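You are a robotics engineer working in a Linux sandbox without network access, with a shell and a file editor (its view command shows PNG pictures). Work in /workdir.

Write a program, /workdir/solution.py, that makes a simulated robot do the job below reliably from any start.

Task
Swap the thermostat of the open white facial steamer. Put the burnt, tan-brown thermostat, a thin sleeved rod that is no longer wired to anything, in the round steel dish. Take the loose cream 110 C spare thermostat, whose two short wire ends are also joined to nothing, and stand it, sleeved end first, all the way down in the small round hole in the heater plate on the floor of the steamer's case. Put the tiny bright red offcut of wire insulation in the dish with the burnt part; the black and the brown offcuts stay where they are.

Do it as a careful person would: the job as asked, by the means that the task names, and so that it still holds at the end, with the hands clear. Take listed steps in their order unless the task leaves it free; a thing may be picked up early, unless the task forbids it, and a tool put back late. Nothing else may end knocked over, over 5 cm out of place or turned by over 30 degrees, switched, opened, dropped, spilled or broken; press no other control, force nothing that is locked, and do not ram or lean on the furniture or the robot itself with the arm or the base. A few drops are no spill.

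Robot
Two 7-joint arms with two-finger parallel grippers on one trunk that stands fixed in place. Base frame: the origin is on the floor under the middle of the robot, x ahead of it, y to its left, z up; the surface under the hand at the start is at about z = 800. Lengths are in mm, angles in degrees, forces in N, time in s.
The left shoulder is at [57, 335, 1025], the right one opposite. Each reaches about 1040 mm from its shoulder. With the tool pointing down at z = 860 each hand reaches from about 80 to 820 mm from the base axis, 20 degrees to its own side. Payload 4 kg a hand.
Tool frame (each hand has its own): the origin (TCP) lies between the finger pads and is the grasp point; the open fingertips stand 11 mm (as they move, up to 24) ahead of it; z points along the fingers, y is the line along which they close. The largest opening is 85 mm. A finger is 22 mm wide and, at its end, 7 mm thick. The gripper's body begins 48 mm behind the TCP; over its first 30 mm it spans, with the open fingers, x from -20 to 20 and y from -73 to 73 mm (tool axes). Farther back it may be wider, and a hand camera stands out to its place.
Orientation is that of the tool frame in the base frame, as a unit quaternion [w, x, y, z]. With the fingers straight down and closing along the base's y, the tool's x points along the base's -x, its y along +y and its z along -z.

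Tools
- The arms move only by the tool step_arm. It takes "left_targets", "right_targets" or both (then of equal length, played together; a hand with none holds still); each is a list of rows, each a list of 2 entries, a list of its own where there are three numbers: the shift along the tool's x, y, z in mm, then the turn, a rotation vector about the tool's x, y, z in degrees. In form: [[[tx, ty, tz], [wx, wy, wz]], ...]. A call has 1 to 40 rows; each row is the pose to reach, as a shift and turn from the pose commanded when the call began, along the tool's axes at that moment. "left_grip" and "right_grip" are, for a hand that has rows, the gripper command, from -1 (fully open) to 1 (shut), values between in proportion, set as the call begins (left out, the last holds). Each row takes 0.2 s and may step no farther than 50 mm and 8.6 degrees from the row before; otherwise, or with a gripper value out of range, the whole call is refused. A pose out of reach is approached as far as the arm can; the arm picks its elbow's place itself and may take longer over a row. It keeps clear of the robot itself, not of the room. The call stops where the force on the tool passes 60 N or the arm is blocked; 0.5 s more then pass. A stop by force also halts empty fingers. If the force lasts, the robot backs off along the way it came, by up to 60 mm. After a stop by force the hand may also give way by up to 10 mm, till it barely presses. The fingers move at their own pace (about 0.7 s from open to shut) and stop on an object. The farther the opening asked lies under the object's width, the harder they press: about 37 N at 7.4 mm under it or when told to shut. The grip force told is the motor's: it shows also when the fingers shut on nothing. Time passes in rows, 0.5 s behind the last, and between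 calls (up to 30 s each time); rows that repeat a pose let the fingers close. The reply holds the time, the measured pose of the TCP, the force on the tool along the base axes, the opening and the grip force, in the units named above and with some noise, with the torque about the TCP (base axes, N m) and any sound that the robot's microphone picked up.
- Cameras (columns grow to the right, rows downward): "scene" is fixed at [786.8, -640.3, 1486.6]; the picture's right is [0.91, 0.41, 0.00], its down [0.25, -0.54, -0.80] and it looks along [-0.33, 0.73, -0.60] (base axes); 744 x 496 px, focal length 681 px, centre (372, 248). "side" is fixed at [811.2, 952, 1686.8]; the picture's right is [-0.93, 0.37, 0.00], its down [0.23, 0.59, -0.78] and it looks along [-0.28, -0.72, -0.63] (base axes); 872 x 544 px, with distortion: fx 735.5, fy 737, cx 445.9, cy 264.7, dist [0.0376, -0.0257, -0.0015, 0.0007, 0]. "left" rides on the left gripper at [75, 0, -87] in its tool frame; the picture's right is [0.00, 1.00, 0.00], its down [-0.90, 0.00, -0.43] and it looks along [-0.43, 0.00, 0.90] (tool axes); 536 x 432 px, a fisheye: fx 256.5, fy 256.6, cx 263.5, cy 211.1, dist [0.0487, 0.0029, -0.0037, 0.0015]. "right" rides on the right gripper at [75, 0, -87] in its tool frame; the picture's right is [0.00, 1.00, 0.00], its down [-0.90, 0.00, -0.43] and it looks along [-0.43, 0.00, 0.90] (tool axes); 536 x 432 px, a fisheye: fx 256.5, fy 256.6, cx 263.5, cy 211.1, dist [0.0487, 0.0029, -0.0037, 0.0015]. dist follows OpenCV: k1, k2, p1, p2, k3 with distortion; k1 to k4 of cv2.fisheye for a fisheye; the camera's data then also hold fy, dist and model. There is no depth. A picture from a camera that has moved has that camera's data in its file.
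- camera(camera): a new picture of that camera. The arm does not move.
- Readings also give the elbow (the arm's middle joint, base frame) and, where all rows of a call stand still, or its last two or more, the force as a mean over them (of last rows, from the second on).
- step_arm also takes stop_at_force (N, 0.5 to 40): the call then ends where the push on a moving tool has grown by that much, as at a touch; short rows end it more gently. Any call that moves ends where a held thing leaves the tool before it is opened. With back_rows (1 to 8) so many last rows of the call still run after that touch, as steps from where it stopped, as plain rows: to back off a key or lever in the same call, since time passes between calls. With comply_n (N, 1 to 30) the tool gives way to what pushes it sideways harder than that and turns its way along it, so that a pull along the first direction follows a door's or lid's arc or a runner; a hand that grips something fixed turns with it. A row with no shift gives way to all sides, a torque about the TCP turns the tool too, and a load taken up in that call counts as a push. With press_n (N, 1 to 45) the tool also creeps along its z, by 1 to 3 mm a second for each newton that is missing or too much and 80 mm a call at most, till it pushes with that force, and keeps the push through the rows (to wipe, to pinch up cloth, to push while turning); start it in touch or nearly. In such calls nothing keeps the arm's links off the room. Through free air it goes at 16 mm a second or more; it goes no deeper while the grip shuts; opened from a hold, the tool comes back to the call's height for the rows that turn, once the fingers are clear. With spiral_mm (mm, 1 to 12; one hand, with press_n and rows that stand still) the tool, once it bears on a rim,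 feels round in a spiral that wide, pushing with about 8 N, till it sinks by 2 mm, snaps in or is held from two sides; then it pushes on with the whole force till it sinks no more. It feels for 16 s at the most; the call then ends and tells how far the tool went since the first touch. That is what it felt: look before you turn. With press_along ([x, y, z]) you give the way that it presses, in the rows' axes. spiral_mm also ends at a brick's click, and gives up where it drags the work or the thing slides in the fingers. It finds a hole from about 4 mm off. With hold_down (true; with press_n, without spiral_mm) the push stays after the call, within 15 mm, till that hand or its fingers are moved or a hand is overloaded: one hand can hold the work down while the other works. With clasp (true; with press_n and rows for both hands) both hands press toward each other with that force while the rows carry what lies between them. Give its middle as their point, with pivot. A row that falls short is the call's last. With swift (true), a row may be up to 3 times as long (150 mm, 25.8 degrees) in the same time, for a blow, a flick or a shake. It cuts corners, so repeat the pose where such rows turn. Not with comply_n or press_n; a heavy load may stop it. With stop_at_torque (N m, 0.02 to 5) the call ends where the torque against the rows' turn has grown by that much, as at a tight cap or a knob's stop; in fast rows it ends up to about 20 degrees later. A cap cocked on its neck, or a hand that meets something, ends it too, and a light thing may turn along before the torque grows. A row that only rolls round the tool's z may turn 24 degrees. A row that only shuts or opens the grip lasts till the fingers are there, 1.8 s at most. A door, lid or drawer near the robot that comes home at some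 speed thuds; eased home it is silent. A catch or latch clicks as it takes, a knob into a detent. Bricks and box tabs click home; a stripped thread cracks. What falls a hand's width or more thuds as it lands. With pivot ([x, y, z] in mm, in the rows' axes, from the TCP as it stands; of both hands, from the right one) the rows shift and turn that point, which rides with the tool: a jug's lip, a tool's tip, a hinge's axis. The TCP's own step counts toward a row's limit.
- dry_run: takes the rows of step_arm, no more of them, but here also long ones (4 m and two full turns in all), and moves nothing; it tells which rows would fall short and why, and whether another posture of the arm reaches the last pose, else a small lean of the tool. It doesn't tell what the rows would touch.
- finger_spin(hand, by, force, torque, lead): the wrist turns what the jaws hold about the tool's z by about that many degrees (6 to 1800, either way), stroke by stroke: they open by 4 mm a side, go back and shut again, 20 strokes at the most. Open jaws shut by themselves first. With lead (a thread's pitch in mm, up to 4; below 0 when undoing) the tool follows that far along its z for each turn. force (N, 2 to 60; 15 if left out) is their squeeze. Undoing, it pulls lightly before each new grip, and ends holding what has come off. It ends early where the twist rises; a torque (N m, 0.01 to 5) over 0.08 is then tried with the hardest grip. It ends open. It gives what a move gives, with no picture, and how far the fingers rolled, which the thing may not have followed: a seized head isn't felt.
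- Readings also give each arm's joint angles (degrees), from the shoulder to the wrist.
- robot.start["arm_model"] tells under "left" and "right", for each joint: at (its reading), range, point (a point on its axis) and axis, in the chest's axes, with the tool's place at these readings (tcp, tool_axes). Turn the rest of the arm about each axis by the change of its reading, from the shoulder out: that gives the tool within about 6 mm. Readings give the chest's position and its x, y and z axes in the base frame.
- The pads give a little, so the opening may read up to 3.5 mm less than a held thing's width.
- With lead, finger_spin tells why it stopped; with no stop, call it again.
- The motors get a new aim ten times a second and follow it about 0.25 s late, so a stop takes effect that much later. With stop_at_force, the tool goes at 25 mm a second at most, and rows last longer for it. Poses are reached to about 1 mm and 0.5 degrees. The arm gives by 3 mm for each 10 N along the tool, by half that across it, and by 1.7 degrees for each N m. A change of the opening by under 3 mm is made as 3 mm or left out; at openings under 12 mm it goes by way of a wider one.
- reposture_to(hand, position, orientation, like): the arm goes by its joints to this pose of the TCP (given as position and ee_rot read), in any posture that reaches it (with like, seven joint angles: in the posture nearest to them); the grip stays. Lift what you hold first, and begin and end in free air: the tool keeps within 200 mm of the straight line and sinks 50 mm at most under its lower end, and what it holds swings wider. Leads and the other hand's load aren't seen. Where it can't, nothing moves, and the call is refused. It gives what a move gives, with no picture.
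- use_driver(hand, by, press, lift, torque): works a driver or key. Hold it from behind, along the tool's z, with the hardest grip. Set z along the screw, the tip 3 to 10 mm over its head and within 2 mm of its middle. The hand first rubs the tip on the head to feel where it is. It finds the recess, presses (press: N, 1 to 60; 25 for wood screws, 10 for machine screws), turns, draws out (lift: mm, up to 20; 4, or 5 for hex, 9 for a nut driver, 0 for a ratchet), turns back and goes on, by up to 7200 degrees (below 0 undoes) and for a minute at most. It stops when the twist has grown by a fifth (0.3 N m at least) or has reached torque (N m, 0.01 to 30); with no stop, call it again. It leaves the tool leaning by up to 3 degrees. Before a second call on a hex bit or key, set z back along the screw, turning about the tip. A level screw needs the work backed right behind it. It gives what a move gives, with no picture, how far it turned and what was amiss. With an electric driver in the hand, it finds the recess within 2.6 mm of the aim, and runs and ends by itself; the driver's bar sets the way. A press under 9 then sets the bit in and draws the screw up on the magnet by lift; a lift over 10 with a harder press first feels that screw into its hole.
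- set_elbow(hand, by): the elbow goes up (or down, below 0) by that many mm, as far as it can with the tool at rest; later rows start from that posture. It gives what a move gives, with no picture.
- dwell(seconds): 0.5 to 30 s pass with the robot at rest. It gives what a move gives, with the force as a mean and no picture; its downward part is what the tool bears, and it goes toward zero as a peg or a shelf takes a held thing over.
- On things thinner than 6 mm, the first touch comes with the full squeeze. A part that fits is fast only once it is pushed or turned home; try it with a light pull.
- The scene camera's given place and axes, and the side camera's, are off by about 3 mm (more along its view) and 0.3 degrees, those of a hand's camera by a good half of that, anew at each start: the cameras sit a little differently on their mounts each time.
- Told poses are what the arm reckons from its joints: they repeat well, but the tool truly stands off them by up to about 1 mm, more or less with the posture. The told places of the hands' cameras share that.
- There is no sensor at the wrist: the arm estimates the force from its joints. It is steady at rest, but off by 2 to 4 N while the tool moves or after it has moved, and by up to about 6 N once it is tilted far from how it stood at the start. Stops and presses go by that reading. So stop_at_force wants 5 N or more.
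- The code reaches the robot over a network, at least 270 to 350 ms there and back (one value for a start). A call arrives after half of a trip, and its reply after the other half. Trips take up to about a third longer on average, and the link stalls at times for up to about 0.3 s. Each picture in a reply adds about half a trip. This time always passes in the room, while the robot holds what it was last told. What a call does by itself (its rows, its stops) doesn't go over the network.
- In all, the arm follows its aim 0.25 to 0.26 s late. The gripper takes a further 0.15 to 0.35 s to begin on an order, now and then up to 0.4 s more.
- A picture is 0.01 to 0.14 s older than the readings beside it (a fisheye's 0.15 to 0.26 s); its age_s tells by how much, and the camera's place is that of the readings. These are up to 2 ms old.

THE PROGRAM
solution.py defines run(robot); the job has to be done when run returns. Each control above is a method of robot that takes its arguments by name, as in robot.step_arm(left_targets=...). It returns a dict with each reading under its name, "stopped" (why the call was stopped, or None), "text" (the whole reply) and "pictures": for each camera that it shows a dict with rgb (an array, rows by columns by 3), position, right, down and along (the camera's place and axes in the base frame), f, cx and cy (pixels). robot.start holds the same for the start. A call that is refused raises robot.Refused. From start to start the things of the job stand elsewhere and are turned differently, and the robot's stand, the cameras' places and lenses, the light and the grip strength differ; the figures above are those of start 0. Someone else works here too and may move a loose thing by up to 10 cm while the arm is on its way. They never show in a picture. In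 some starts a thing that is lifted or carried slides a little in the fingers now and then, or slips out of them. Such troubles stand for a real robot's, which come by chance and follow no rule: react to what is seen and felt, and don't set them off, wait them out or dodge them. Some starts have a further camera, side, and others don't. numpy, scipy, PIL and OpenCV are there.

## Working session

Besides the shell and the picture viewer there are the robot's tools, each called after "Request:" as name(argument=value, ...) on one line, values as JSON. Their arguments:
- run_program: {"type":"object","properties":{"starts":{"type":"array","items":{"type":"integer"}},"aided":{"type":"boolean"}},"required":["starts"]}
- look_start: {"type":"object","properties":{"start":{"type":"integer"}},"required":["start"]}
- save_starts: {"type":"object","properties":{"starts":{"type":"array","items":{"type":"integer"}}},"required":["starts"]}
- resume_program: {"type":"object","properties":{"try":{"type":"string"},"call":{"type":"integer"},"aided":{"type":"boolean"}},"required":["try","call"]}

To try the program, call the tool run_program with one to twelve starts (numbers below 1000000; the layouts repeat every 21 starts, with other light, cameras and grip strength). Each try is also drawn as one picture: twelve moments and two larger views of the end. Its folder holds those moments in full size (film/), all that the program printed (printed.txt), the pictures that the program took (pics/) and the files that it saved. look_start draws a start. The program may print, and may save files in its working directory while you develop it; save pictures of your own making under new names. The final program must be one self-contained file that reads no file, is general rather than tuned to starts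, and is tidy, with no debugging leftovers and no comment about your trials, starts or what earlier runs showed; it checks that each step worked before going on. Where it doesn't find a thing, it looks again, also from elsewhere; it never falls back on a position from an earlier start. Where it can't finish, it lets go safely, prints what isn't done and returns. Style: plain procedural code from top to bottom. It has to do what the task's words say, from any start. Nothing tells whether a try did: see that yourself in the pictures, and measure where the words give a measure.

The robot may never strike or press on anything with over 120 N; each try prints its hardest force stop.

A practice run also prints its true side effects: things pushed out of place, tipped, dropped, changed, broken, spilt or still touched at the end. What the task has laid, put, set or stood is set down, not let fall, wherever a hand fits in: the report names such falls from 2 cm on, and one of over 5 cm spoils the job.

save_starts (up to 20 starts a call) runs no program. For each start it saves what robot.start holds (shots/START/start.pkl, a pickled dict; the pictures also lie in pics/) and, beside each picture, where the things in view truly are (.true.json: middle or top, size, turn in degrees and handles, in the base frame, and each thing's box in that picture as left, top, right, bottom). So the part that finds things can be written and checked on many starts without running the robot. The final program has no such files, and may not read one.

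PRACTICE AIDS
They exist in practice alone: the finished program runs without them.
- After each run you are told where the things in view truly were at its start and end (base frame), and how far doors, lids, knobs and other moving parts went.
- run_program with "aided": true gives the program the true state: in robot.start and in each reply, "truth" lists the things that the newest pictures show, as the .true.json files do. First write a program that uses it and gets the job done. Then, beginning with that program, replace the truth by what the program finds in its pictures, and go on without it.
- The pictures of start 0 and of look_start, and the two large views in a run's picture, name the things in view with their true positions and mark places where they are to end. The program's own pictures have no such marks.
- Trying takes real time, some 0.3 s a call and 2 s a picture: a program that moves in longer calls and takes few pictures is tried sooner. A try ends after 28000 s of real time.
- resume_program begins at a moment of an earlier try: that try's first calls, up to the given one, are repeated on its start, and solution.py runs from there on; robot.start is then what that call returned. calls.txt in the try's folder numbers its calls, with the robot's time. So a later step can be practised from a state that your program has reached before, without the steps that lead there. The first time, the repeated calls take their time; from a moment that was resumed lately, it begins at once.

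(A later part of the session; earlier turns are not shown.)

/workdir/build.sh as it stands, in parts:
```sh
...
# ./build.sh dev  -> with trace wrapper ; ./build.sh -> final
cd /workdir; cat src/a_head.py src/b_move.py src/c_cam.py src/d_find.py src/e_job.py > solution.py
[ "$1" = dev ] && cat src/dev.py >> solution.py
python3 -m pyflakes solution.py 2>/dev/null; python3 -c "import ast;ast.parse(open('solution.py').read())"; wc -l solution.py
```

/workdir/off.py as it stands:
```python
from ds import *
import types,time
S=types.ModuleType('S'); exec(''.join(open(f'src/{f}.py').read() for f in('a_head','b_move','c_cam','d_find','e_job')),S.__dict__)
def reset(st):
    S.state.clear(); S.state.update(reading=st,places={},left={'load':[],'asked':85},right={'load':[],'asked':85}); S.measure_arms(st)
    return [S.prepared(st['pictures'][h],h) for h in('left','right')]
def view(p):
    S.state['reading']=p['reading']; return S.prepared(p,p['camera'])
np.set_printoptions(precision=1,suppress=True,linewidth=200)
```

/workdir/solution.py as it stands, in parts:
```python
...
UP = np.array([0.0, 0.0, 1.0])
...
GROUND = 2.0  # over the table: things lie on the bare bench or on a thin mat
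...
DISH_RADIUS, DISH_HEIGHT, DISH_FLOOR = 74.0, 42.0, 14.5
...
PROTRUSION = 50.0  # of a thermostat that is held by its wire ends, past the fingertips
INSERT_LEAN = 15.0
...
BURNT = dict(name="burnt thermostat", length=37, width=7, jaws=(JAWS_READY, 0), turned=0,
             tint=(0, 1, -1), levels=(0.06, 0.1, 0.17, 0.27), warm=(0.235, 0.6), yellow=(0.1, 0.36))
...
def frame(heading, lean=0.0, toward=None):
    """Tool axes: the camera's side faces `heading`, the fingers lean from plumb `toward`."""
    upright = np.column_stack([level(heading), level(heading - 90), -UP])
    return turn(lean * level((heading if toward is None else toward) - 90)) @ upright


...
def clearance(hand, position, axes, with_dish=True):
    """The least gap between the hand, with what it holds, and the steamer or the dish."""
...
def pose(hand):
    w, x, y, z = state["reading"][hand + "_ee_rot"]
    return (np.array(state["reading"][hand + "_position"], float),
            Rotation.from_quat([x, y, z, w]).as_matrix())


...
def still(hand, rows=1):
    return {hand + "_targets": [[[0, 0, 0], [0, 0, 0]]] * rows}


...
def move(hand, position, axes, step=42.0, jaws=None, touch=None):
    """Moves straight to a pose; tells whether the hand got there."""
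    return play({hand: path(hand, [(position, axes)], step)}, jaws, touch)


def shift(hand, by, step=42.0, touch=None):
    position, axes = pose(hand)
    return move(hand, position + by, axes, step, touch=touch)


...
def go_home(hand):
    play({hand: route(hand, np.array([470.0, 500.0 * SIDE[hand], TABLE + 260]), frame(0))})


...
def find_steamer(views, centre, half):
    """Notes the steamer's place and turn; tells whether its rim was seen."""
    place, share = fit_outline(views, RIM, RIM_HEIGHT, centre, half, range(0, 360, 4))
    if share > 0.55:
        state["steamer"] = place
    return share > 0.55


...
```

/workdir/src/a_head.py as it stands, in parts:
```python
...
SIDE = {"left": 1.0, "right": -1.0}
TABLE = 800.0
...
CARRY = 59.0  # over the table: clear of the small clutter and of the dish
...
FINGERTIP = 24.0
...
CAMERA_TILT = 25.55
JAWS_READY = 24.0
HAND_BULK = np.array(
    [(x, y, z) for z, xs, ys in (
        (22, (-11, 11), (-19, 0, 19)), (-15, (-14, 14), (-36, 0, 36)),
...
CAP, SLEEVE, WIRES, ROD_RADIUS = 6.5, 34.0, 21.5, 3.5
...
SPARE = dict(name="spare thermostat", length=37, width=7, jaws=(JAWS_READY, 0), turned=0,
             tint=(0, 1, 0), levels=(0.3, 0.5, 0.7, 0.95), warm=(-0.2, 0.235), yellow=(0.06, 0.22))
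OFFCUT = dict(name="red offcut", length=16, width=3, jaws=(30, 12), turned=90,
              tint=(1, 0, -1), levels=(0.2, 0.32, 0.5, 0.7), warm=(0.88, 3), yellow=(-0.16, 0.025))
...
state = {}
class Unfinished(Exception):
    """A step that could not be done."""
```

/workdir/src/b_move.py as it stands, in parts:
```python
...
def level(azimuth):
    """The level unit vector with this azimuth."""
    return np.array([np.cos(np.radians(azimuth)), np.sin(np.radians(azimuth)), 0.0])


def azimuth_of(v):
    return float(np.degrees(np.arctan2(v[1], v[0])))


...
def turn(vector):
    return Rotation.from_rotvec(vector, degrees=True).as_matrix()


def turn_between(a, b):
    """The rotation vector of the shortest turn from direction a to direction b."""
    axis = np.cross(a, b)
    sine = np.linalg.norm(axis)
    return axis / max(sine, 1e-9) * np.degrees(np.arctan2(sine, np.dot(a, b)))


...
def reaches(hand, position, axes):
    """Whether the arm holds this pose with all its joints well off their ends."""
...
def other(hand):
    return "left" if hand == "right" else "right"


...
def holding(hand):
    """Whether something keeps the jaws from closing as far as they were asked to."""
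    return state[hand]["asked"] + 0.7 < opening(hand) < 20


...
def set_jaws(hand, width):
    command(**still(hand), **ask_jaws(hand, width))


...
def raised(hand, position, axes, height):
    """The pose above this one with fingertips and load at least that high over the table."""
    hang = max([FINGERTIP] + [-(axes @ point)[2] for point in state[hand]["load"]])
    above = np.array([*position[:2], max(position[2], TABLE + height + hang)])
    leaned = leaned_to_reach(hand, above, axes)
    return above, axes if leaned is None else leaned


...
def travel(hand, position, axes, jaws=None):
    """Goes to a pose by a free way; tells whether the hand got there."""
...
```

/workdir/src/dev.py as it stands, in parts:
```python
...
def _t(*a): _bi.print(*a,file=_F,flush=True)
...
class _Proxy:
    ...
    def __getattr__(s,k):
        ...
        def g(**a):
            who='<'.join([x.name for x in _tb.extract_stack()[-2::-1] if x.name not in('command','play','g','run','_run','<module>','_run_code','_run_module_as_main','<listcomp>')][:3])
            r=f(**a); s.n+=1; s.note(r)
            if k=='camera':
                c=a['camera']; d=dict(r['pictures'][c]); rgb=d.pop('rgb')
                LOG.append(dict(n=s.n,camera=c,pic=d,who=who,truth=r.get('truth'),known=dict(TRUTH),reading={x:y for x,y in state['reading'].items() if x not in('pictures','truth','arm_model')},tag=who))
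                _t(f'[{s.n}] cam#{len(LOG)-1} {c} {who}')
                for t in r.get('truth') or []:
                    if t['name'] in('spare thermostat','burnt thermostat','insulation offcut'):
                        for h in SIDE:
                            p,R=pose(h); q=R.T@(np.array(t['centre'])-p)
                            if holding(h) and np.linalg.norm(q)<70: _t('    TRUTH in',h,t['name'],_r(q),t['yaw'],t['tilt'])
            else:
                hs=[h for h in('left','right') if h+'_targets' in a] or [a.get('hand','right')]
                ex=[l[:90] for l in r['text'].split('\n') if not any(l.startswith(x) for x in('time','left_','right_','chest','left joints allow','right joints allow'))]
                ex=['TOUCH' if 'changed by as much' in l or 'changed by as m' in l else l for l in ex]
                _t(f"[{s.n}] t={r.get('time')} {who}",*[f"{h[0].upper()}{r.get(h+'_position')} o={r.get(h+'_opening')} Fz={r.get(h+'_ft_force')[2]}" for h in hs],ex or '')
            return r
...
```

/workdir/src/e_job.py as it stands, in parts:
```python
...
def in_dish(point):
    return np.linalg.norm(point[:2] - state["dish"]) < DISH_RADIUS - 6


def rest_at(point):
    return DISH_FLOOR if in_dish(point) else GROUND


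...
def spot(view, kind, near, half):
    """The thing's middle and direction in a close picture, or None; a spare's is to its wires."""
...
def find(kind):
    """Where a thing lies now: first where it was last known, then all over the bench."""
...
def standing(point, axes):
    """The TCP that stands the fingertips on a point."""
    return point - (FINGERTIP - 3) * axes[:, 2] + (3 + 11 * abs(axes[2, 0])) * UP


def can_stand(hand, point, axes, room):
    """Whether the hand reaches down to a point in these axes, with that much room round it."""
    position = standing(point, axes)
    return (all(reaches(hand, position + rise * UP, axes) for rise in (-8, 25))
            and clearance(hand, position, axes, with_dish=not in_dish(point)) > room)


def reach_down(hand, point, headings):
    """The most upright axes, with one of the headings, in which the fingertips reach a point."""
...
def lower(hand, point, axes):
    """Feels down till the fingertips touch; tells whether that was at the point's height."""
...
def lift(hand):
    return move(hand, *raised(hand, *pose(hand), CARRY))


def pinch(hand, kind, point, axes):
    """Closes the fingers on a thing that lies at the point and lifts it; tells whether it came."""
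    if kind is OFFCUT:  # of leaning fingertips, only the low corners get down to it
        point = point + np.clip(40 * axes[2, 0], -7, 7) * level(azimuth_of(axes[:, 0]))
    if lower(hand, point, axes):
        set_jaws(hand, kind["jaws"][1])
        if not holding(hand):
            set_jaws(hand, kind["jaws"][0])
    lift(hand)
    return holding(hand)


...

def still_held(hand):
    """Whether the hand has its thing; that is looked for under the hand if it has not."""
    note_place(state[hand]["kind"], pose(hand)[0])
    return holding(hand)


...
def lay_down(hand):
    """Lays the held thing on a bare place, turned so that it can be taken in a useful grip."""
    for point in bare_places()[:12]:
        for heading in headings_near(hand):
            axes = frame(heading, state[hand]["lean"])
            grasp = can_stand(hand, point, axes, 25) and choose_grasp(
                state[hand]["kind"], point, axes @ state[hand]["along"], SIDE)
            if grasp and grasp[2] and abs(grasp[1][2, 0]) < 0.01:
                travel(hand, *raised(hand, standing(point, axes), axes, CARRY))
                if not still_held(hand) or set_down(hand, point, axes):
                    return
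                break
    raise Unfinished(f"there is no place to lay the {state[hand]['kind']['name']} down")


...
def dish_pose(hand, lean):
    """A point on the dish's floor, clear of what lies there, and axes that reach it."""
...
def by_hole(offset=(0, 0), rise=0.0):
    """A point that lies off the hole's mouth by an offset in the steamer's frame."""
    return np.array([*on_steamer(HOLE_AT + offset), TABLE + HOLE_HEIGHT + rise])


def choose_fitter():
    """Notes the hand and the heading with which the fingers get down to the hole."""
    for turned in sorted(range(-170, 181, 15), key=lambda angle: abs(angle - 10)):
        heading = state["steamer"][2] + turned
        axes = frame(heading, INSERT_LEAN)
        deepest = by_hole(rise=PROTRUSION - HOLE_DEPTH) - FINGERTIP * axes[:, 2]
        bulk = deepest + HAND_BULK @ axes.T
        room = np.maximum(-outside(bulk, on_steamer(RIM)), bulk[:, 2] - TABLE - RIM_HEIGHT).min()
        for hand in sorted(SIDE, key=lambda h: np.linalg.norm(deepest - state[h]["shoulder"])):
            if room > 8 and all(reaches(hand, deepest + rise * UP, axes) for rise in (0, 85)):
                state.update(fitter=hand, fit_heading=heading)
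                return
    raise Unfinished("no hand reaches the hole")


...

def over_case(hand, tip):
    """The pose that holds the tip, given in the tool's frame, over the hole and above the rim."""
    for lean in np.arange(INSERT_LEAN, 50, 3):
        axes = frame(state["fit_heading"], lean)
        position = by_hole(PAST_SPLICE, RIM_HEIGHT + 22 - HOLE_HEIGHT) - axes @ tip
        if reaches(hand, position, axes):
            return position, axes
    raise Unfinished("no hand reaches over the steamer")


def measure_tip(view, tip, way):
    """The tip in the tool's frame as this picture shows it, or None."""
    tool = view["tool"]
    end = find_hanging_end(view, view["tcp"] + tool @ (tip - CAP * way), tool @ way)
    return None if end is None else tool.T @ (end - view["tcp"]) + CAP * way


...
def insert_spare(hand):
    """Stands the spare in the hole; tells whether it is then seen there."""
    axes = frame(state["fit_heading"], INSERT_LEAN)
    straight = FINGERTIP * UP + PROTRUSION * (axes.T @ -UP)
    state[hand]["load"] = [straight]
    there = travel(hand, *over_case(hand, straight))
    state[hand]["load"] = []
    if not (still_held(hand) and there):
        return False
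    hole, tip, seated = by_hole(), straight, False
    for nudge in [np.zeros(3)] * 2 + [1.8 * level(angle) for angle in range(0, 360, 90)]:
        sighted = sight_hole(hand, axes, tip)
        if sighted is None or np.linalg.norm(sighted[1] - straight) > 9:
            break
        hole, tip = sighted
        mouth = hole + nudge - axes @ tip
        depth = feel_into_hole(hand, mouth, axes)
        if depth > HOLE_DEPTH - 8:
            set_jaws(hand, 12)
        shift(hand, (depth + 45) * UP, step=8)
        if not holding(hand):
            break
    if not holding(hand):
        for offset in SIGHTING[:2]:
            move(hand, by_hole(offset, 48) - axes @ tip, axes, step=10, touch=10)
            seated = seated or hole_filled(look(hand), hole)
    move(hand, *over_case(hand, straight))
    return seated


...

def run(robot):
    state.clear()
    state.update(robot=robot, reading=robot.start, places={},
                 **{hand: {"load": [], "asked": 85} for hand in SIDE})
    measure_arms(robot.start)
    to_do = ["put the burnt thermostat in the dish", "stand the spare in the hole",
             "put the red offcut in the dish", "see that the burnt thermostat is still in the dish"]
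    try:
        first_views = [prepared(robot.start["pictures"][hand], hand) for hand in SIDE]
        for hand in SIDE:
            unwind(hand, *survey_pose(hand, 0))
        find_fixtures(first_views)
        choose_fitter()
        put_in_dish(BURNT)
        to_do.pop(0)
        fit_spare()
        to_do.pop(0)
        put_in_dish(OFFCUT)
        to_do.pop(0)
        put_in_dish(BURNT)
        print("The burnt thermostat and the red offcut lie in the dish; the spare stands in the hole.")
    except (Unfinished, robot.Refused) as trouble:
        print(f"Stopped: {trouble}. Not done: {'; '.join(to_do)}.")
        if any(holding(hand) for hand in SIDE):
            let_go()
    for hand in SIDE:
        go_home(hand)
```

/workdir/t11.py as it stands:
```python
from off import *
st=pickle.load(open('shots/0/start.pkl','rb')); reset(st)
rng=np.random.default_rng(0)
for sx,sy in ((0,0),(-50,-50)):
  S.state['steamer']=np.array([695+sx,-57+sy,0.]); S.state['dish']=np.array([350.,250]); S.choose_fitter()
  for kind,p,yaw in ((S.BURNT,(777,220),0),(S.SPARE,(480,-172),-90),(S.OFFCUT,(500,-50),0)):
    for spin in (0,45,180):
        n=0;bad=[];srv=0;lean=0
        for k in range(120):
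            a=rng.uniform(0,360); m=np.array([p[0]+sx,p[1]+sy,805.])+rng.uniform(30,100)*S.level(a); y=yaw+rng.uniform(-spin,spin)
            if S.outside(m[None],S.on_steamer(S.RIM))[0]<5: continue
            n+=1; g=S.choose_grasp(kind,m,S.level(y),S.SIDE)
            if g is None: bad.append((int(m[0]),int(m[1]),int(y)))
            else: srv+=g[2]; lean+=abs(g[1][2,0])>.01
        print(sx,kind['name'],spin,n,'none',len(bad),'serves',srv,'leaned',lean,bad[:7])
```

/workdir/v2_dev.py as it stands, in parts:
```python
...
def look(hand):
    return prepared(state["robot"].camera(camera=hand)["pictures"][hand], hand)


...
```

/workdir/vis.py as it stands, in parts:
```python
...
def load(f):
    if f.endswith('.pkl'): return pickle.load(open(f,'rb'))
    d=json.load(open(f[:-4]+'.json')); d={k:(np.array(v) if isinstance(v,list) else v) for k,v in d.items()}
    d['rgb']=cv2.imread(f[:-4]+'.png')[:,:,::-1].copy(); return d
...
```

```bash
cd /workdir && python3 - <<'E'
def sub(f,a,b):
    s=open(f).read(); assert s.count(a)==1,(f,a,s.count(a)); open(f,'w').write(s.replace(a,b))
sub('src/a_head.py','JAWS_READY = 24.0\n','JAWS_READY = 24.0\nJAWS_ASKEW = (44.0, 1.8)  # wide enough to straddle a thing that turns as they close\n')
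s=open('src/e_job.py').read()
i=s.index('def pinch'); j=s.index('def still_held')
s=s[:i]+'''def pinch(hand, point, axes, jaws):
    """Closes the fingers on a thing that lies at the point and lifts it; tells whether it came."""
    if state[hand]["kind"] is OFFCUT:  # of leaning fingertips, only the low corners get down to it
        point = point + np.clip(40 * axes[2, 0], -7, 7) * level(azimuth_of(axes[:, 0]))
    if lower(hand, point, axes):
        set_jaws(hand, jaws[1])
        if not holding(hand):
            set_jaws(hand, jaws[0])
    lift(hand)
    return holding(hand)


def grip_point(kind, middle, direction):
    """Where the fingertips stand: a spare is held near its cap, which leaves the wire ends free."""
    point = np.array([*middle[:2], TABLE + rest_at(middle)])
    return point - 9 * direction if kind is SPARE else point


def choose_grasp(kind, middle, direction):
    """A hand, its axes and whether that grip serves the next step; None if no hand reaches."""
    point, heading = grip_point(kind, middle, direction), azimuth_of(direction) + kind["turned"]
    if kind is SPARE:
        useful = [(other(state["fitter"]), [heading])]
    else:
        useful = [(hand, [heading, heading + 180]) for hand in SIDE if dish_pose(hand, 0)]
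    makeshift = [[(hand, heading + np.array([0, 0, 180, 180]) + skew * np.array([1, -1, 1, -1]))
                  for hand in SIDE] for skew in (0, 22, 45, kind["turned"])]
    for options in [useful] + makeshift:
        grasps = [(hand, reach_down(hand, point, headings)) for hand, headings in options]
        grasps = [(hand, axes, options is useful) for hand, axes in grasps if axes is not None]
        if grasps:
            return min(grasps, key=lambda grasp: 5000 * abs(grasp[1][2, 0])
                       + np.linalg.norm(point - state[grasp[0]]["shoulder"]))
    return None


def take(kind):
    """Picks a thing up and tells with which hand; None if it belongs in the dish and lies there.

    What can only be had in a makeshift grip is first laid down in the open.
    """
    thing = None
    for _ in range(12):
        middle, direction = thing or find(kind)
        if kind is not SPARE and in_dish(middle):
            return None
        grasp = choose_grasp(kind, middle, direction)
        if grasp is None:
            raise Unfinished(f"the {kind['name']} lies out of reach")
        hand, axes, serves = grasp
        jaws = kind["jaws"] if serves else JAWS_ASKEW
        behind = grip_point(kind, middle, direction) - 8 * level(azimuth_of(axes[:, 0]))
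        there = travel(hand, *raised(hand, standing(behind, axes), axes, CARRY), jaws[0])
        thing = spot(look(hand), kind, middle, 60) if there else None
        if thing is None:
            continue
        way = thing[1] if kind is SPARE else thing[1] * np.sign(thing[1] @ direction)
        point, axes = grip_point(kind, *thing), turn(turn_between(direction, way)) @ axes
        if (np.linalg.norm(thing[0] - middle) < 20 and way @ direction > 0.95
                and can_stand(hand, point, axes, 0)):
            lying = level(azimuth_of(axes[:, 0]) - kind["turned"])
            state[hand].update(kind=kind, along=axes.T @ lying * np.sign(lying @ way),
                               depth=FINGERTIP - ROD_RADIUS, lean=np.degrees(np.arcsin(axes[2, 0])))
            if pinch(hand, point, axes, jaws):
                if serves:
                    return hand
                lay_down(hand)
            thing = None
    raise Unfinished(f"the {kind['name']} could not be picked up")


'''+s[j:]
open('src/e_job.py','w').write(s)
sub('src/e_job.py','''state[hand]["kind"], point, axes @ state[hand]["along"], SIDE)''','''state[hand]["kind"], point, axes @ state[hand]["along"])''')
E
sed -i 's/S.level(y),S.SIDE)/S.level(y))/' t11.py; time python3 t11.py
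```

```text
0 burnt thermostat 0 120 none 0 serves 120 leaned 73 []
0 burnt thermostat 45 120 none 0 serves 120 leaned 69 []
0 burnt thermostat 180 120 none 0 serves 100 leaned 72 []
0 spare thermostat 0 120 none 0 serves 109 leaned 23 []
0 spare thermostat 45 120 none 0 serves 109 leaned 23 []
0 spare thermostat 180 120 none 0 serves 96 leaned 30 []
0 red offcut 0 120 none 2 serves 83 leaned 53 [(593, -30, 0), (593, -31, 0)]
0 red offcut 45 120 none 4 serves 94 leaned 42 [(590, -33, -19), (579, -39, -26), (592, -40, 5), (586, -37, 28)]
0 red offcut 180 120 none 3 serves 110 leaned 37 [(594, -70, -59), (589, -72, -166), (586, -65, -104)]
-50 burnt thermostat 0 120 none 0 serves 120 leaned 53 []
-50 burnt thermostat 45 120 none 0 serves 120 leaned 35 []
-50 burnt thermostat 180 120 none 0 serves 116 leaned 42 []
-50 spare thermostat 0 120 none 0 serves 112 leaned 33 []
-50 spare thermostat 45 120 none 0 serves 109 leaned 30 []
-50 spare thermostat 180 120 none 0 serves 93 leaned 34 []
-50 red offcut 0 120 none 0 serves 94 leaned 37 []
-50 red offcut 45 120 none 3 serves 93 leaned 38 [(547, -109, 27), (541, -81, 13), (541, -117, 15)]
-50 red offcut 180 120 none 3 serves 104 leaned 43 [(546, -108, -130), (548, -82, -93), (532, -78, -18)]
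real	0m19.866s
user	0m19.951s
sys	0m0.067s
```

```bash
cd /workdir && python3 - <<'E'
def sub(f,a,b):
    s=open(f).read(); assert s.count(a)==1,(f,a,s.count(a)); open(f,'w').write(s.replace(a,b))
sub('src/e_job.py','''            and clearance(hand, position, axes, with_dish=not in_dish(point)) > room)''','''            and all(clearance(hand, position + rise * UP, axes, not in_dish(point)) > room
                    for rise in (0, CARRY / 2, CARRY)))''')
sub('src/e_job.py','''                state.update(fitter=hand, fit_heading=heading)''','''                state.update(fitter=hand, fit_turn=turned)''')
sub('src/e_job.py','''        heading = state["steamer"][2] + turned
        axes = frame(heading, INSERT_LEAN)
''','''        axes = frame(state["steamer"][2] + turned, INSERT_LEAN)
''')
sub('src/e_job.py','''    """Notes the hand and the heading with which the fingers get down to the hole."""''','''    """Notes the hand that gets down to the hole, and how it is turned against the steamer."""''')
sub('src/e_job.py','''        axes = frame(state["fit_heading"], lean)
''','''        axes = fitting_axes(lean)
''')
sub('src/e_job.py','''def over_case(hand, tip):''','''def fitting_axes(lean=INSERT_LEAN):
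    return frame(state["steamer"][2] + state["fit_turn"], lean)


def over_case(hand, tip):''')
sub('src/e_job.py','''def measure_tip(view''','''def carry_over_case(hand, tip):
    """Brings the spare over the case, wherever that now stands; tells whether it is there."""
    state[hand]["load"] = [tip]
    for _ in range(3):
        expected = state["steamer"]
        there = travel(hand, *over_case(hand, tip)) and holding(hand)
        if there:
            find_steamer([look(hand)], expected, 120)
        if np.linalg.norm(state["steamer"][:2] - expected[:2]) < 12:
            break
    state[hand]["load"] = []
    return still_held(hand) and there


def measure_tip(view''')
sub('src/e_job.py','''    axes = frame(state["fit_heading"], INSERT_LEAN)
    straight = FINGERTIP * UP + PROTRUSION * (axes.T @ -UP)
    state[hand]["load"] = [straight]
    there = travel(hand, *over_case(hand, straight))
    state[hand]["load"] = []
    if not (still_held(hand) and there):
        return False
    hole, tip, seated = by_hole(), straight, False
''','''    straight = FINGERTIP * UP + PROTRUSION * (fitting_axes().T @ -UP)
    if not carry_over_case(hand, straight):
        return False
    axes, hole, tip, seated = fitting_axes(), by_hole(), straight, False
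''')
s=open('src/dev.py').read()
s=s.replace("""            r=f(**a); s.n+=1""","""            r=(_fault(s,k,f,a,who) if _PLAN else f(**a)); s.n+=1""").replace("'play','g',","'play','g','_fault',")
s=s.replace("def run(robot):\n    try:","""_PLAN=[]
def run(robot):
    if '_FAULTS' in globals(): _PLAN.extend(_FAULTS.get(str(round(robot.start['left_position'][0]))+','+str(round(robot.start['right_position'][2])),[])); _t('    > PLAN',_PLAN)
    try:""")
open('src/dev.py','w').write(s)
E
cat > src/faults.py <<'E'

# ================= injected faults (development only) =================
import copy as _cp
_BUSY=[]
def _stack(): return [x.name for x in _tb.extract_stack()]
def _relocate(kind,d,spin):
    """move a thing with the robot itself, then restore hands and the program's knowledge"""
    keep={k:_cp.deepcopy(v) for k,v in state.items() if k not in('robot','reading')}
    poses={h:pose(h) for h in SIDE}
    if kind=='dish':
        c=np.array([*state['dish'],TABLE+DISH_HEIGHT-14]); h='left' if c[1]>0 else 'right'
        a=frame(0); e=c+(DISH_RADIUS-4)*level(90 if h=='left' else -90); state.pop('dish')
        travel(h,standing(e,a)+50*UP,a,40); move(h,standing(e,a),a); set_jaws(h,0); shift(h,6*UP); shift(h,np.array([*d,0.]),15); shift(h,-6*UP,2); set_jaws(h,40); shift(h,60*UP)
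        state['dish']=c[:2]+d
    else:
        kind=dict(b=BURNT,s=SPARE,o=OFFCUT)[kind]; m,w=find(kind); h=take(kind)
        p=np.array([m[0]+d[0],m[1]+d[1],TABLE+GROUND]); now=pose(h)[1]; hd=azimuth_of(now[:,0])+spin
        for lean in sorted(range(-32,41,4),key=abs):
            a=frame(hd,lean)
            if can_stand(h,p,a,2): break
        else: _t('    > RELOCATE impossible'); a=now; p=np.array([*m[:2],TABLE+GROUND])
        travel(h,*raised(h,standing(p,a),a,CARRY)); move(h,standing(p,a)-9*UP,a,3,touch=6); set_jaws(h,26); lift(h); look(h)
    for h in SIDE: go_home(h)
    for h in SIDE: travel(h,*poses[h],keep[h]['asked'])
    for k in list(state):
        if k not in('robot','reading'): del state[k]
    state.update(keep); _t('    > RELOCATED')
_travel=travel
def travel(hand,position,axes,jaws=None):
    if not _BUSY:
        for p in _PLAN:
            if p[0]=='move' and _tb.extract_stack()[-2].name==p[1] and _job()==p[2]:
                _BUSY.append(1); _PLAN.remove(p); _relocate(*p[3:]); _BUSY.pop(); break
    return _travel(hand,position,axes,jaws)
def _job():
    return 's' if 'fit_spare' in _stack() else 'o' if 'free side' in state else 'b'
def _fault(s,k,f,a,who):
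    if k=='step_arm' and not _BUSY:
        for p in _PLAN:
            h=[h for h in SIDE if h+'_targets' in a][0]
            if p[0]=='slip' and who.startswith(p[1]) and _job()==p[2] and holding(h):
                _PLAN.remove(p); rows=a[h+'_targets']
                f(**{**a,h+'_targets':rows[:max(1,int(len(rows)*p[3]))]})
                f(**still(h),**{h+'_grip':1-2*24/85}); r=f(**still(h),**{h+'_grip':1-2*state[h]['asked']/85})
                _t('    > SLIP injected',h,r[h+'_position']); return dict(r,stopped='the held thing left the tool')
    return f(**a)
_sight=sight_hole
def sight_hole(*a):
    r=_sight(*a)
    if ('blind',) in _PLAN: _PLAN.remove(('blind',)); _t('    > BLIND injected'); return None
    return r
E
cat > fb.py <<'E'
# usage: python3 fb.py "{1000:[...],...}"  -> dev build with injected faults
import sys,pickle
F=eval(sys.argv[1]); T={}
for n,plan in F.items():
    st=pickle.load(open(f'shots/{n}/start.pkl','rb')); T[f"{round(st['left_position'][0])},{round(st['right_position'][2])}"]=plan
s=''.join(open(f'src/{f}.py').read() for f in('a_head','b_move','c_cam','d_find','e_job','dev','faults'))
open('solution.py','w').write(s+f'\n_FAULTS={T!r}\n'); print(list(F))
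E
python3 fb.py "{1003:[('slip','travel<carry_to_dish','b',.3),('slip','travel<carry_to_dish','o',.5)],1018:[('slip','travel<pass_spare','s',.5)],1004:[('slip','travel<carry_over_case','s',.25)],1005:[('blind',)],1006:[('move','take','b','b',(60,-50),70),('move','take','s','s',(-40,-80),150),('move','take','o','o',(45,20),-80)],1007:[('move','carry_to_dish','b','dish',(30,-80),0)]}"; python3 -m pyflakes solution.py; python3 t11.py | cut -c1-150
```

```text
[1003, 1018, 1004, 1005, 1006, 1007]
0 burnt thermostat 0 120 none 0 serves 120 leaned 73 []
0 burnt thermostat 45 120 none 0 serves 120 leaned 69 []
0 burnt thermostat 180 120 none 0 serves 100 leaned 72 []
0 spare thermostat 0 120 none 0 serves 108 leaned 23 []
0 spare thermostat 45 120 none 0 serves 106 leaned 23 []
0 spare thermostat 180 120 none 0 serves 94 leaned 33 []
0 red offcut 0 120 none 9 serves 81 leaned 45 [(578, -105, 0), (593, -30, 0), (585, -52, 0), (571, -52, 0), (578, -59, 0), (586, -42, 0), (582, -76, 0
0 red offcut 45 120 none 8 serves 92 leaned 38 [(584, -2, 12), (575, -95, 21), (590, -33, -19), (579, -39, -26), (581, -59, 37), (592, -40, 5), (579, 
0 red offcut 180 120 none 7 serves 107 leaned 33 [(594, -70, -59), (589, -72, -166), (573, -91, 96), (572, -48, 92), (586, -65, -104), (576, -8, -93),
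-50 burnt thermostat 0 120 none 0 serves 120 leaned 53 []
-50 burnt thermostat 45 120 none 0 serves 120 leaned 35 []
-50 burnt thermostat 180 120 none 0 serves 116 leaned 42 []
-50 spare thermostat 0 120 none 0 serves 111 leaned 32 []
-50 spare thermostat 45 120 none 0 serves 109 leaned 29 []
-50 spare thermostat 180 120 none 0 serves 92 leaned 33 []
-50 red offcut 0 120 none 1 serves 93 leaned 37 [(533, -73, 0)]
-50 red offcut 45 120 none 7 serves 92 leaned 34 [(527, -71, -17), (525, -55, -6), (547, -109, 27), (531, -81, -10), (541, -81, 13), (534, -71, 43), (
-50 red offcut 180 120 none 12 serves 99 leaned 34 [(526, -88, -101), (531, -51, 32), (527, -127, -114), (546, -108, -130), (523, -115, -79), (525, -7
python3.13: No module named pyflakes
```

Request:
run_program(starts=[1003,1018,1004,1005,1006,1007], aided=true)

```text
start 1003: the program ran to its end; ended at 165 s after 75 calls; force stops 0; side effects: none; picture: runs/018_start1003/film.png
truly, at the start (base frame, mm): burnt thermostat middle [719.0, 220.0, 809.0], turned -90.0 degrees; steel parts dish middle [332.0, 370.0, 821.0], turned -137.0 degrees; spare thermostat middle [430.0, -181.0, 804.0], turned 0.0 degrees; heater hole top [673.0, -40.0, 819.0], turned -90.0 degrees; heat knob middle [545.0, -74.0, 889.0], turned to 35.0 degrees (shut -35.0, open 35.0); steamer power switch middle [542.0, -19.0, 884.0], turned to -25.0 degrees (shut -25.0, open 25.0); steamer cord middle [543.0, 441.0, 807.0]; arm set screw middle [641.0, -92.0, 886.0], turned to 0.0 degrees (shut 0.0, open 540.0); white switch lead middle [605.0, 13.0, 900.0]; insulating tape middle [650.0, 285.0, 814.0], turned 50.0 degrees; wired thermostat middle [596.0, -82.0, 844.0], turned 177.0 degrees; thermostat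 lead middle [614.0, -54.0, 861.0]; blackened fuse middle [620.0, 420.0, 803.0], turned -11.0 degrees; red wire splice middle [655.0, -48.0, 882.0], turned 106.0 degrees; red wire middle [646.0, -10.0, 884.0]; thermostat lead middle [599.0, -30.0, 842.0]
truly, at the end (base frame, mm): burnt thermostat middle [326.0, 387.0, 818.0], turned -90.0 degrees; steel parts dish middle [332.0, 370.0, 821.0], turned -137.0 degrees; spare thermostat middle [673.0, -40.0, 850.0], turned 10.0 degrees; heater hole top [673.0, -40.0, 819.0], turned -90.0 degrees; insulation offcut middle [332.0, 348.0, 816.0], turned -90.0 degrees; steamer cord middle [543.0, 441.0, 807.0]; pliers middle [559.0, -568.0, 808.0], turned -15.0 degrees; fuse test button middle [594.0, 630.0, 831.0], slid to -0.0 (shut 0.0, open 2.0); insulation offcut middle [595.0, -445.0, 802.0], turned 110.0 degrees; blackened fuse middle [620.0, 420.0, 803.0], turned -11.0 degrees; fuse tester middle [630.0, 630.0, 818.0], turned -90.0 degrees; steam nozzle middle [645.0, -300.0, 870.0], turned to 0.0 degrees (shut 0.0, open 90.0); insulating tape middle [665.0, -660.0, 809.0], turned -20.0 degrees; steamer plug middle [736.0, 485.0, 818.0], turned -90.0 degrees; insulating tape middle [650.0, 285.0, 814.0], turned 50.0 degrees; outlet breaker middle [827.0, 556.0, 846.0], turned to 25.0 degrees (shut -25.0, open 25.0)
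truly, parts that move: heat knob turns from -35 (shut) to 35 (open) degrees: 35 at the start, 35 to 35 on the way, 35 at the end; steamer power switch turns from -25 (shut) to 25 (open) degrees: -25 at the start, -25 to -25 on the way, -25 at the end; arm set screw turns from 0 (shut) to 540 (open) degrees: 0 at the start, 0 to 0 on the way, 0 at the end; steam nozzle turns from 0 (shut) to 90 (open) degrees: -0 at the start, -0 to -0 on the way, 0 at the end; fuse test button slides from 0 (shut) to 2 (open) mm: -0 at the start, -0 to -0 on the way, -0 at the end; rear strap screw turns from 0 (shut) to 540 (open) degrees: 0 at the start, 0 to 0 on the way, 0 at the end; outlet breaker turns from -25 (shut) to 25 (open) degrees: 25 at the start, 25 to 25 on the way, 25 at the end
The burnt thermostat and the red offcut lie in the dish; the spare stands in the hole.

start 1018: the program ran to its end; ended at 164 s after 76 calls; force stops 0; side effects: none; picture: runs/018_start1018/film.png
truly, at the start (base frame, mm): burnt thermostat middle [769.0, 220.0, 809.0], turned -90.0 degrees; steel parts dish middle [370.0, 320.0, 821.0], turned -83.0 degrees; spare thermostat middle [480.0, -181.0, 804.0], turned 0.0 degrees; heater hole top [723.0, -40.0, 819.0], turned -90.0 degrees; heat knob middle [595.0, -74.0, 889.0], turned to 35.0 degrees (shut -35.0, open 35.0); steamer power switch middle [592.0, -19.0, 884.0], turned to -25.0 degrees (shut -25.0, open 25.0); white switch lead middle [655.0, 13.0, 900.0]; wired thermostat middle [646.0, -82.0, 844.0], turned 177.0 degrees; thermostat lead middle [664.0, -54.0, 861.0]; arm set screw middle [691.0, -92.0, 886.0], turned to 0.0 degrees (shut 0.0, open 540.0); thermostat lead middle [649.0, -30.0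, 842.0]; white lamp lead middle [669.0, 26.0, 881.0]; red wire splice middle [705.0, -48.0, 882.0], turned 106.0 degrees; brown wire splice middle [669.0, -35.0, 842.0], turned 16.0 degrees; red wire middle [696.0, -10.0, 884.0]; facial steamer middle [695.0, -58.0, 875.0], turned -90.0 degrees
truly, at the end (base frame, mm): burnt thermostat middle [364.0, 339.0, 818.0], turned -90.0 degrees; steel parts dish middle [370.0, 320.0, 821.0], turned -83.0 degrees; spare thermostat middle [722.0, -40.0, 850.0], turned 10.0 degrees; heater hole top [723.0, -40.0, 819.0], turned -90.0 degrees; insulation offcut middle [372.0, 301.0, 816.0], turned -90.0 degrees; steamer cord middle [593.0, 441.0, 807.0]; pliers middle [609.0, -568.0, 808.0], turned -15.0 degrees; fuse test button middle [644.0, 630.0, 831.0], slid to -0.0 (shut 0.0, open 2.0); insulation offcut middle [645.0, -445.0, 802.0], turned 110.0 degrees; blackened fuse middle [670.0, 420.0, 803.0], turned -11.0 degrees; fuse tester middle [680.0, 630.0, 818.0], turned -90.0 degrees; steam nozzle middle [695.0, -300.0, 870.0], turned to 0.0 degrees (shut 0.0, open 90.0); insulating tape middle [715.0, -660.0, 809.0], turned -20.0 degrees; steamer plug middle [786.0, 485.0, 818.0], turned -90.0 degrees; insulating tape middle [700.0, 285.0, 814.0], turned 50.0 degrees
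truly, parts that move: heat knob turns from -35 (shut) to 35 (open) degrees: 35 at the start, 35 to 35 on the way, 35 at the end; steamer power switch turns from -25 (shut) to 25 (open) degrees: -25 at the start, -25 to -25 on the way, -25 at the end; arm set screw turns from 0 (shut) to 540 (open) degrees: 0 at the start, 0 to 0 on the way, 0 at the end; steam nozzle turns from 0 (shut) to 90 (open) degrees: -0 at the start, -0 to -0 on the way, 0 at the end; rear strap screw turns from 0 (shut) to 540 (open) degrees: 0 at the start, 0 to 0 on the way, 0 at the end; fuse test button slides from 0 (shut) to 2 (open) mm: -0 at the start, -0 to -0 on the way, -0 at the end; nose plate screw turns from 0 (shut) to 540 (open) degrees: 0 at the start, 0 to 0 on the way, 0 at the end; corner plate screw turns from 0 (shut) to 540 (open) degrees: 0 at the start, 0 to 0 on the way, 0 at the end
The burnt thermostat and the red offcut lie in the dish; the spare stands in the hole.

start 1004: the program ran to its end; ended at 160 s after 75 calls; force stops 0; side effects: none; picture: runs/018_start1004/film.png
truly, at the start (base frame, mm): burnt thermostat middle [769.0, 220.0, 809.0], turned -90.0 degrees; steel parts dish middle [353.0, 261.0, 821.0], turned -73.0 degrees; spare thermostat middle [480.0, -181.0, 804.0], turned 0.0 degrees; heater hole top [723.0, -40.0, 819.0], turned -90.0 degrees; insulation offcut middle [500.0, -50.0, 802.0], turned -90.0 degrees; heat knob middle [595.0, -74.0, 889.0], turned to 35.0 degrees (shut -35.0, open 35.0); steamer power switch middle [592.0, -19.0, 884.0], turned to -25.0 degrees (shut -25.0, open 25.0); wired thermostat middle [646.0, -82.0, 844.0], turned 177.0 degrees; arm set screw middle [691.0, -92.0, 886.0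], turned to 0.0 degrees (shut 0.0, open 540.0); thermostat lead middle [664.0, -54.0, 861.0]; white switch lead middle [655.0, 13.0, 900.0]; thermostat lead middle [649.0, -30.0, 842.0]; red wire splice middle [705.0, -48.0, 882.0], turned 106.0 degrees; steam nozzle middle [695.0, -300.0, 870.0], turned to -0.0 degrees (shut 0.0, open 90.0); facial steamer middle [695.0, -58.0, 875.0], turned -90.0 degrees; brown wire splice middle [669.0, -35.0, 842.0], turned 16.0 degrees
truly, at the end (base frame, mm): burnt thermostat middle [346.0, 279.0, 818.0], turned -90.0 degrees; steel parts dish middle [353.0, 261.0, 821.0], turned -73.0 degrees; spare thermostat middle [723.0, -39.0, 850.0], turned 10.0 degrees; heater hole top [723.0, -40.0, 819.0], turned -90.0 degrees; insulation offcut middle [355.0, 238.0, 816.0], turned -90.0 degrees; steamer cord middle [593.0, 441.0, 807.0]; pliers middle [609.0, -568.0, 808.0], turned -15.0 degrees; fuse test button middle [644.0, 630.0, 831.0], slid to -0.0 (shut 0.0, open 2.0); insulation offcut middle [645.0, -445.0, 802.0], turned 110.0 degrees; blackened fuse middle [670.0, 420.0, 803.0], turned -11.0 degrees; fuse tester middle [680.0, 630.0, 818.0], turned -90.0 degrees; steam nozzle middle [695.0, -300.0, 870.0], turned to 0.0 degrees (shut 0.0, open 90.0); insulating tape middle [715.0, -660.0, 809.0], turned -20.0 degrees; steamer plug middle [786.0, 485.0, 818.0], turned -90.0 degrees; insulating tape middle [700.0, 285.0, 814.0], turned 50.0 degrees; insulation offcut middle [765.0, 390.0, 802.0], turned 75.0 degrees
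truly, parts that move: heat knob turns from -35 (shut) to 35 (open) degrees: 35 at the start, 35 to 35 on the way, 35 at the end; steamer power switch turns from -25 (shut) to 25 (open) degrees: -25 at the start, -25 to -25 on the way, -25 at the end; arm set screw turns from 0 (shut) to 540 (open) degrees: 0 at the start, 0 to 0 on the way, 0 at the end; steam nozzle turns from 0 (shut) to 90 (open) degrees: -0 at the start, -0 to -0 on the way, 0 at the end; rear strap screw turns from 0 (shut) to 540 (open) degrees: 0 at the start, 0 to 0 on the way, 0 at the end; nose plate screw turns from 0 (shut) to 540 (open) degrees: 0 at the start, 0 to 0 on the way, 0 at the end; fuse test button slides from 0 (shut) to 2 (open) mm: -0 at the start, -0 to -0 on the way, -0 at the end
The burnt thermostat and the red offcut lie in the dish; the spare stands in the hole.

start 1005: the program crashed; ended at 286 s after 133 calls; force stops 0; side effects: spare thermostat is still touched; picture: runs/018_start1005/film.png
truly, at the start (base frame, mm): burnt thermostat middle [719.0, 220.0, 809.0], turned -90.0 degrees; steel parts dish middle [323.0, -39.0, 821.0], turned -78.0 degrees; spare thermostat middle [430.0, -181.0, 804.0], turned 0.0 degrees; heater hole top [673.0, -40.0, 819.0], turned -90.0 degrees; steamer power switch middle [542.0, -19.0, 884.0], turned to -25.0 degrees (shut -25.0, open 25.0); white switch lead middle [605.0, 13.0, 900.0]; white lamp lead middle [619.0, 26.0, 881.0]; heat knob middle [545.0, -74.0, 889.0], turned to 35.0 degrees (shut -35.0, open 35.0); red wire middle [646.0, -10.0, 884.0]; brown wire middle [619.0, 5.0, 851.0]; blue wire middle [661.0, 14.0, 871.0]; thermostat lead middle [599.0, -30.0, 842.0]; thermostat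 lead middle [614.0, -54.0, 861.0]; red wire splice middle [655.0, -48.0, 882.0], turned 106.0 degrees; brown wire splice middle [619.0, -35.0, 842.0], turned 16.0 degrees; heater wire middle [662.0, -2.0, 857.0]
truly, at the end (base frame, mm): burnt thermostat middle [320.0, -19.0, 818.0], turned -90.0 degrees; steel parts dish middle [323.0, -39.0, 821.0], turned -78.0 degrees; spare thermostat middle [462.0, -36.0, 935.0], turned -77.0 degrees; heater hole top [673.0, -40.0, 819.0], turned -90.0 degrees; insulation offcut middle [450.0, -50.0, 802.0], turned -90.0 degrees; heat knob middle [545.0, -74.0, 889.0], turned to 35.0 degrees (shut -35.0, open 35.0); steamer power switch middle [542.0, -19.0, 884.0], turned to -25.0 degrees (shut -25.0, open 25.0); white switch lead middle [604.0, 13.0, 900.0]; wired thermostat middle [596.0, -82.0, 844.0], turned 177.0 degrees; thermostat lead middle [598.0, -30.0, 842.0]; thermostat lead middle [614.0, -54.0, 861.0]; white lamp lead middle [618.0, 27.0, 881.0]; brown wire splice middle [618.0, -35.0, 842.0], turned 16.0 degrees; brown wire middle [618.0, 5.0, 851.0]; arm set screw middle [641.0, -91.0, 886.0], turned to 0.0 degrees (shut 0.0, open 540.0); facial steamer middle [645.0, -57.0, 875.0], turned -90.0 degrees
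truly, parts that move: steamer power switch turns from -25 (shut) to 25 (open) degrees: -25 at the start, -25 to -25 on the way, -25 at the end; heat knob turns from -35 (shut) to 35 (open) degrees: 35 at the start, 35 to 35 on the way, 35 at the end; steam nozzle turns from 0 (shut) to 90 (open) degrees: -0 at the start, -0 to -0 on the way, -0 at the end; rear strap screw turns from 0 (shut) to 540 (open) degrees: 0 at the start, 0 to 0 on the way, 0 at the end; arm set screw turns from 0 (shut) to 540 (open) degrees: 0 at the start, 0 to 0 on the way, 0 at the end; fuse test button slides from 0 (shut) to 2 (open) mm: -0 at the start, -0 to -0 on the way, -0 at the end; nose plate screw turns from 0 (shut) to 540 (open) degrees: 0 at the start, 0 to 0 on the way, 0 at the end
Stopped: the spare did not get into the hole. Not done: stand the spare in the hole; put the red offcut in the dish; see that the burnt thermostat is still in the dish.
Traceback (most recent call last):
  File "solution.py", line 1143, in run
    fit_spare()
    ~~~~~~~~~^^
  File "solution.py", line 1106, in fit_spare
    raise Unfinished("the spare did not get into the hole")
<run_path>.Unfinished: the spare did not get into the hole

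During handling of the above exception, another exception occurred:

Traceback (most recent call last):
  File "solution.py", line 1208, in run
    try: _run(_Proxy(robot))
         ~~~~^^^^^^^^^^^^^^^
  File "solution.py", line 1152, in run
    let_go()
    ~~~~~~^^
  File "solution.py", line 1173, in g
    r=f(*a,**k); _t('    >',name,*[_r(x) for x in a if isinstance(x,str) or (isinstance(x,dict) and 'tint' in x)],'=',_r(r)); return r
  File "solution.py", line 1118, in let_go
    lay_down(hand)
    ~~~~~~~~^^^^^^
  File "solution.py", line 1173, in g
    r=f(*a,**k); _t('    >',name,*[_r(x) for x in a if isinstance(x,str) or (isinstance(x,dict) and 'tint' in x)],'=',_r(r)); return r
  File "solution.py", line 858, in lay_down
    axes = frame(heading, state[hand]["lean"])
                          ~~~~~~~~~~~^^^^^^^^
KeyError: 'lean'

start 1006: the program ran to its end; ended at 313 s after 149 calls; force stops 0; side effects: none; picture: runs/018_start1006/film.png
truly, at the start (base frame, mm): burnt thermostat middle [769.0, 170.0, 809.0], turned -90.0 degrees; steel parts dish middle [360.0, 138.0, 821.0], turned 162.0 degrees; spare thermostat middle [480.0, -231.0, 804.0], turned 0.0 degrees; insulation offcut middle [500.0, -100.0, 802.0], turned -90.0 degrees; heat knob middle [595.0, -124.0, 889.0], turned to 35.0 degrees (shut -35.0, open 35.0); steamer power switch middle [592.0, -69.0, 884.0], turned to -25.0 degrees (shut -25.0, open 25.0); white switch lead middle [655.0, -37.0, 900.0]; wired thermostat middle [646.0, -132.0, 844.0], turned 177.0 degrees; thermostat lead middle [664.0, -104.0, 861.0]; steamer cord middle [593.0, 391.0, 807.0]; red wire splice middle [705.0, -98.0, 882.0], turned 106.0 degrees; white lamp lead middle [669.0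, -24.0, 881.0]; insulating tape middle [700.0, 235.0, 814.0], turned 50.0 degrees; red wire middle [696.0, -60.0, 884.0]; facial steamer middle [695.0, -107.0, 875.0], turned -90.0 degrees; brown wire middle [669.0, -45.0, 851.0]
truly, at the end (base frame, mm): burnt thermostat middle [355.0, 161.0, 818.0], turned -90.0 degrees; steel parts dish middle [360.0, 138.0, 821.0], turned 162.0 degrees; spare thermostat middle [723.0, -89.0, 850.0], turned 10.0 degrees; insulation offcut middle [355.0, 119.0, 816.0], turned -170.0 degrees; fuse test button middle [644.0, 580.0, 831.0], slid to -0.0 (shut 0.0, open 2.0); steamer cord middle [593.0, 391.0, 807.0]; pliers middle [609.0, -618.0, 808.0], turned -15.0 degrees; insulation offcut middle [645.0, -495.0, 802.0], turned 110.0 degrees; steam nozzle middle [695.0, -350.0, 870.0], turned to 0.0 degrees (shut 0.0, open 90.0); fuse tester middle [680.0, 580.0, 818.0], turned -90.0 degrees; blackened fuse middle [670.0, 370.0, 803.0], turned -11.0 degrees; steamer plug middle [786.0, 435.0, 818.0], turned -90.0 degrees; insulating tape middle [715.0, -710.0, 809.0], turned -20.0 degrees; insulation offcut middle [765.0, 340.0, 802.0], turned 75.0 degrees; insulating tape middle [700.0, 235.0, 814.0], turned 50.0 degrees; heat knob middle [595.0, -124.0, 889.0], turned to 35.0 degrees (shut -35.0, open 35.0)
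truly, parts that move: heat knob turns from -35 (shut) to 35 (open) degrees: 35 at the start, 35 to 35 on the way, 35 at the end; steamer power switch turns from -25 (shut) to 25 (open) degrees: -25 at the start, -25 to -25 on the way, -25 at the end; steam nozzle turns from 0 (shut) to 90 (open) degrees: -0 at the start, -0 to -0 on the way, 0 at the end; arm set screw turns from 0 (shut) to 540 (open) degrees: 0 at the start, 0 to 0 on the way, 0 at the end; fuse test button slides from 0 (shut) to 2 (open) mm: -0 at the start, -0 to -0 on the way, -0 at the end; rear strap screw turns from 0 (shut) to 540 (open) degrees: 0 at the start, 0 to 0 on the way, 0 at the end; nose plate screw turns from 0 (shut) to 540 (open) degrees: 0 at the start, 0 to 0 on the way, 0 at the end
The burnt thermostat and the red offcut lie in the dish; the spare stands in the hole.

start 1007: the program ran to its end; ended at 212 s after 98 calls; force stops 0; side effects: dish was pushed out of place; picture: runs/018_start1007/film.png
truly, at the start (base frame, mm): burnt thermostat middle [769.0, 220.0, 809.0], turned -90.0 degrees; steel parts dish middle [322.0, 322.0, 821.0], turned 2.0 degrees; spare thermostat middle [480.0, -181.0, 804.0], turned 0.0 degrees; heater hole top [723.0, -40.0, 819.0], turned -90.0 degrees; insulation offcut middle [500.0, -50.0, 802.0], turned -90.0 degrees; heat knob middle [595.0, -74.0, 889.0], turned to 35.0 degrees (shut -35.0, open 35.0); steamer power switch middle [592.0, -19.0, 884.0], turned to -25.0 degrees (shut -25.0, open 25.0); wired thermostat middle [646.0, -82.0, 844.0], turned 177.0 degrees; arm set screw middle [691.0, -91.0, 886.0], turned to 0.0 degrees (shut 0.0, open 540.0); front strap screw middle [671.0, -98.0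, 860.0], turned to 0.0 degrees (shut 0.0, open 540.0); white switch lead middle [655.0, 13.0, 900.0]; thermostat lead middle [664.0, -54.0, 861.0]; thermostat lead middle [649.0, -30.0, 842.0]; red wire splice middle [705.0, -48.0, 882.0], turned 106.0 degrees; steam nozzle middle [695.0, -300.0, 870.0], turned to -0.0 degrees (shut 0.0, open 90.0); facial steamer middle [695.0, -57.0, 875.0], turned -90.0 degrees
truly, at the end (base frame, mm): burnt thermostat middle [341.0, 261.0, 818.0], turned -91.0 degrees; steel parts dish middle [349.0, 240.0, 821.0], turned 0.0 degrees; spare thermostat middle [723.0, -39.0, 850.0], turned 10.0 degrees; heater hole top [723.0, -40.0, 819.0], turned -90.0 degrees; insulation offcut middle [352.0, 218.0, 816.0], turned -90.0 degrees; steamer cord middle [593.0, 441.0, 807.0]; pliers middle [609.0, -568.0, 808.0], turned -15.0 degrees; fuse test button middle [644.0, 630.0, 831.0], slid to -0.0 (shut 0.0, open 2.0); insulation offcut middle [645.0, -445.0, 802.0], turned 110.0 degrees; blackened fuse middle [670.0, 420.0, 803.0], turned -11.0 degrees; fuse tester middle [680.0, 630.0, 818.0], turned -90.0 degrees; steam nozzle middle [695.0, -300.0, 870.0], turned to 0.0 degrees (shut 0.0, open 90.0); insulating tape middle [715.0, -660.0, 809.0], turned -20.0 degrees; steamer plug middle [786.0, 485.0, 818.0], turned -90.0 degrees; insulating tape middle [700.0, 285.0, 814.0], turned 50.0 degrees
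truly, parts that move: heat knob turns from -35 (shut) to 35 (open) degrees: 35 at the start, 35 to 35 on the way, 35 at the end; steamer power switch turns from -25 (shut) to 25 (open) degrees: -25 at the start, -25 to -25 on the way, -25 at the end; arm set screw turns from 0 (shut) to 540 (open) degrees: 0 at the start, 0 to 0 on the way, 0 at the end; front strap screw turns from 0 (shut) to 540 (open) degrees: 0 at the start, 0 to 0 on the way, 0 at the end; steam nozzle turns from 0 (shut) to 90 (open) degrees: -0 at the start, -0 to -0 on the way, 0 at the end; rear strap screw turns from 0 (shut) to 540 (open) degrees: 0 at the start, 0 to 0 on the way, 0 at the end; nose plate screw turns from 0 (shut) to 540 (open) degrees: 0 at the start, 0 to 0 on the way, 0 at the end; fuse test button slides from 0 (shut) to 2 (open) mm: -0 at the start, -0 to -0 on the way, -0 at the end
The burnt thermostat and the red offcut lie in the dish; the spare stands in the hole.
```

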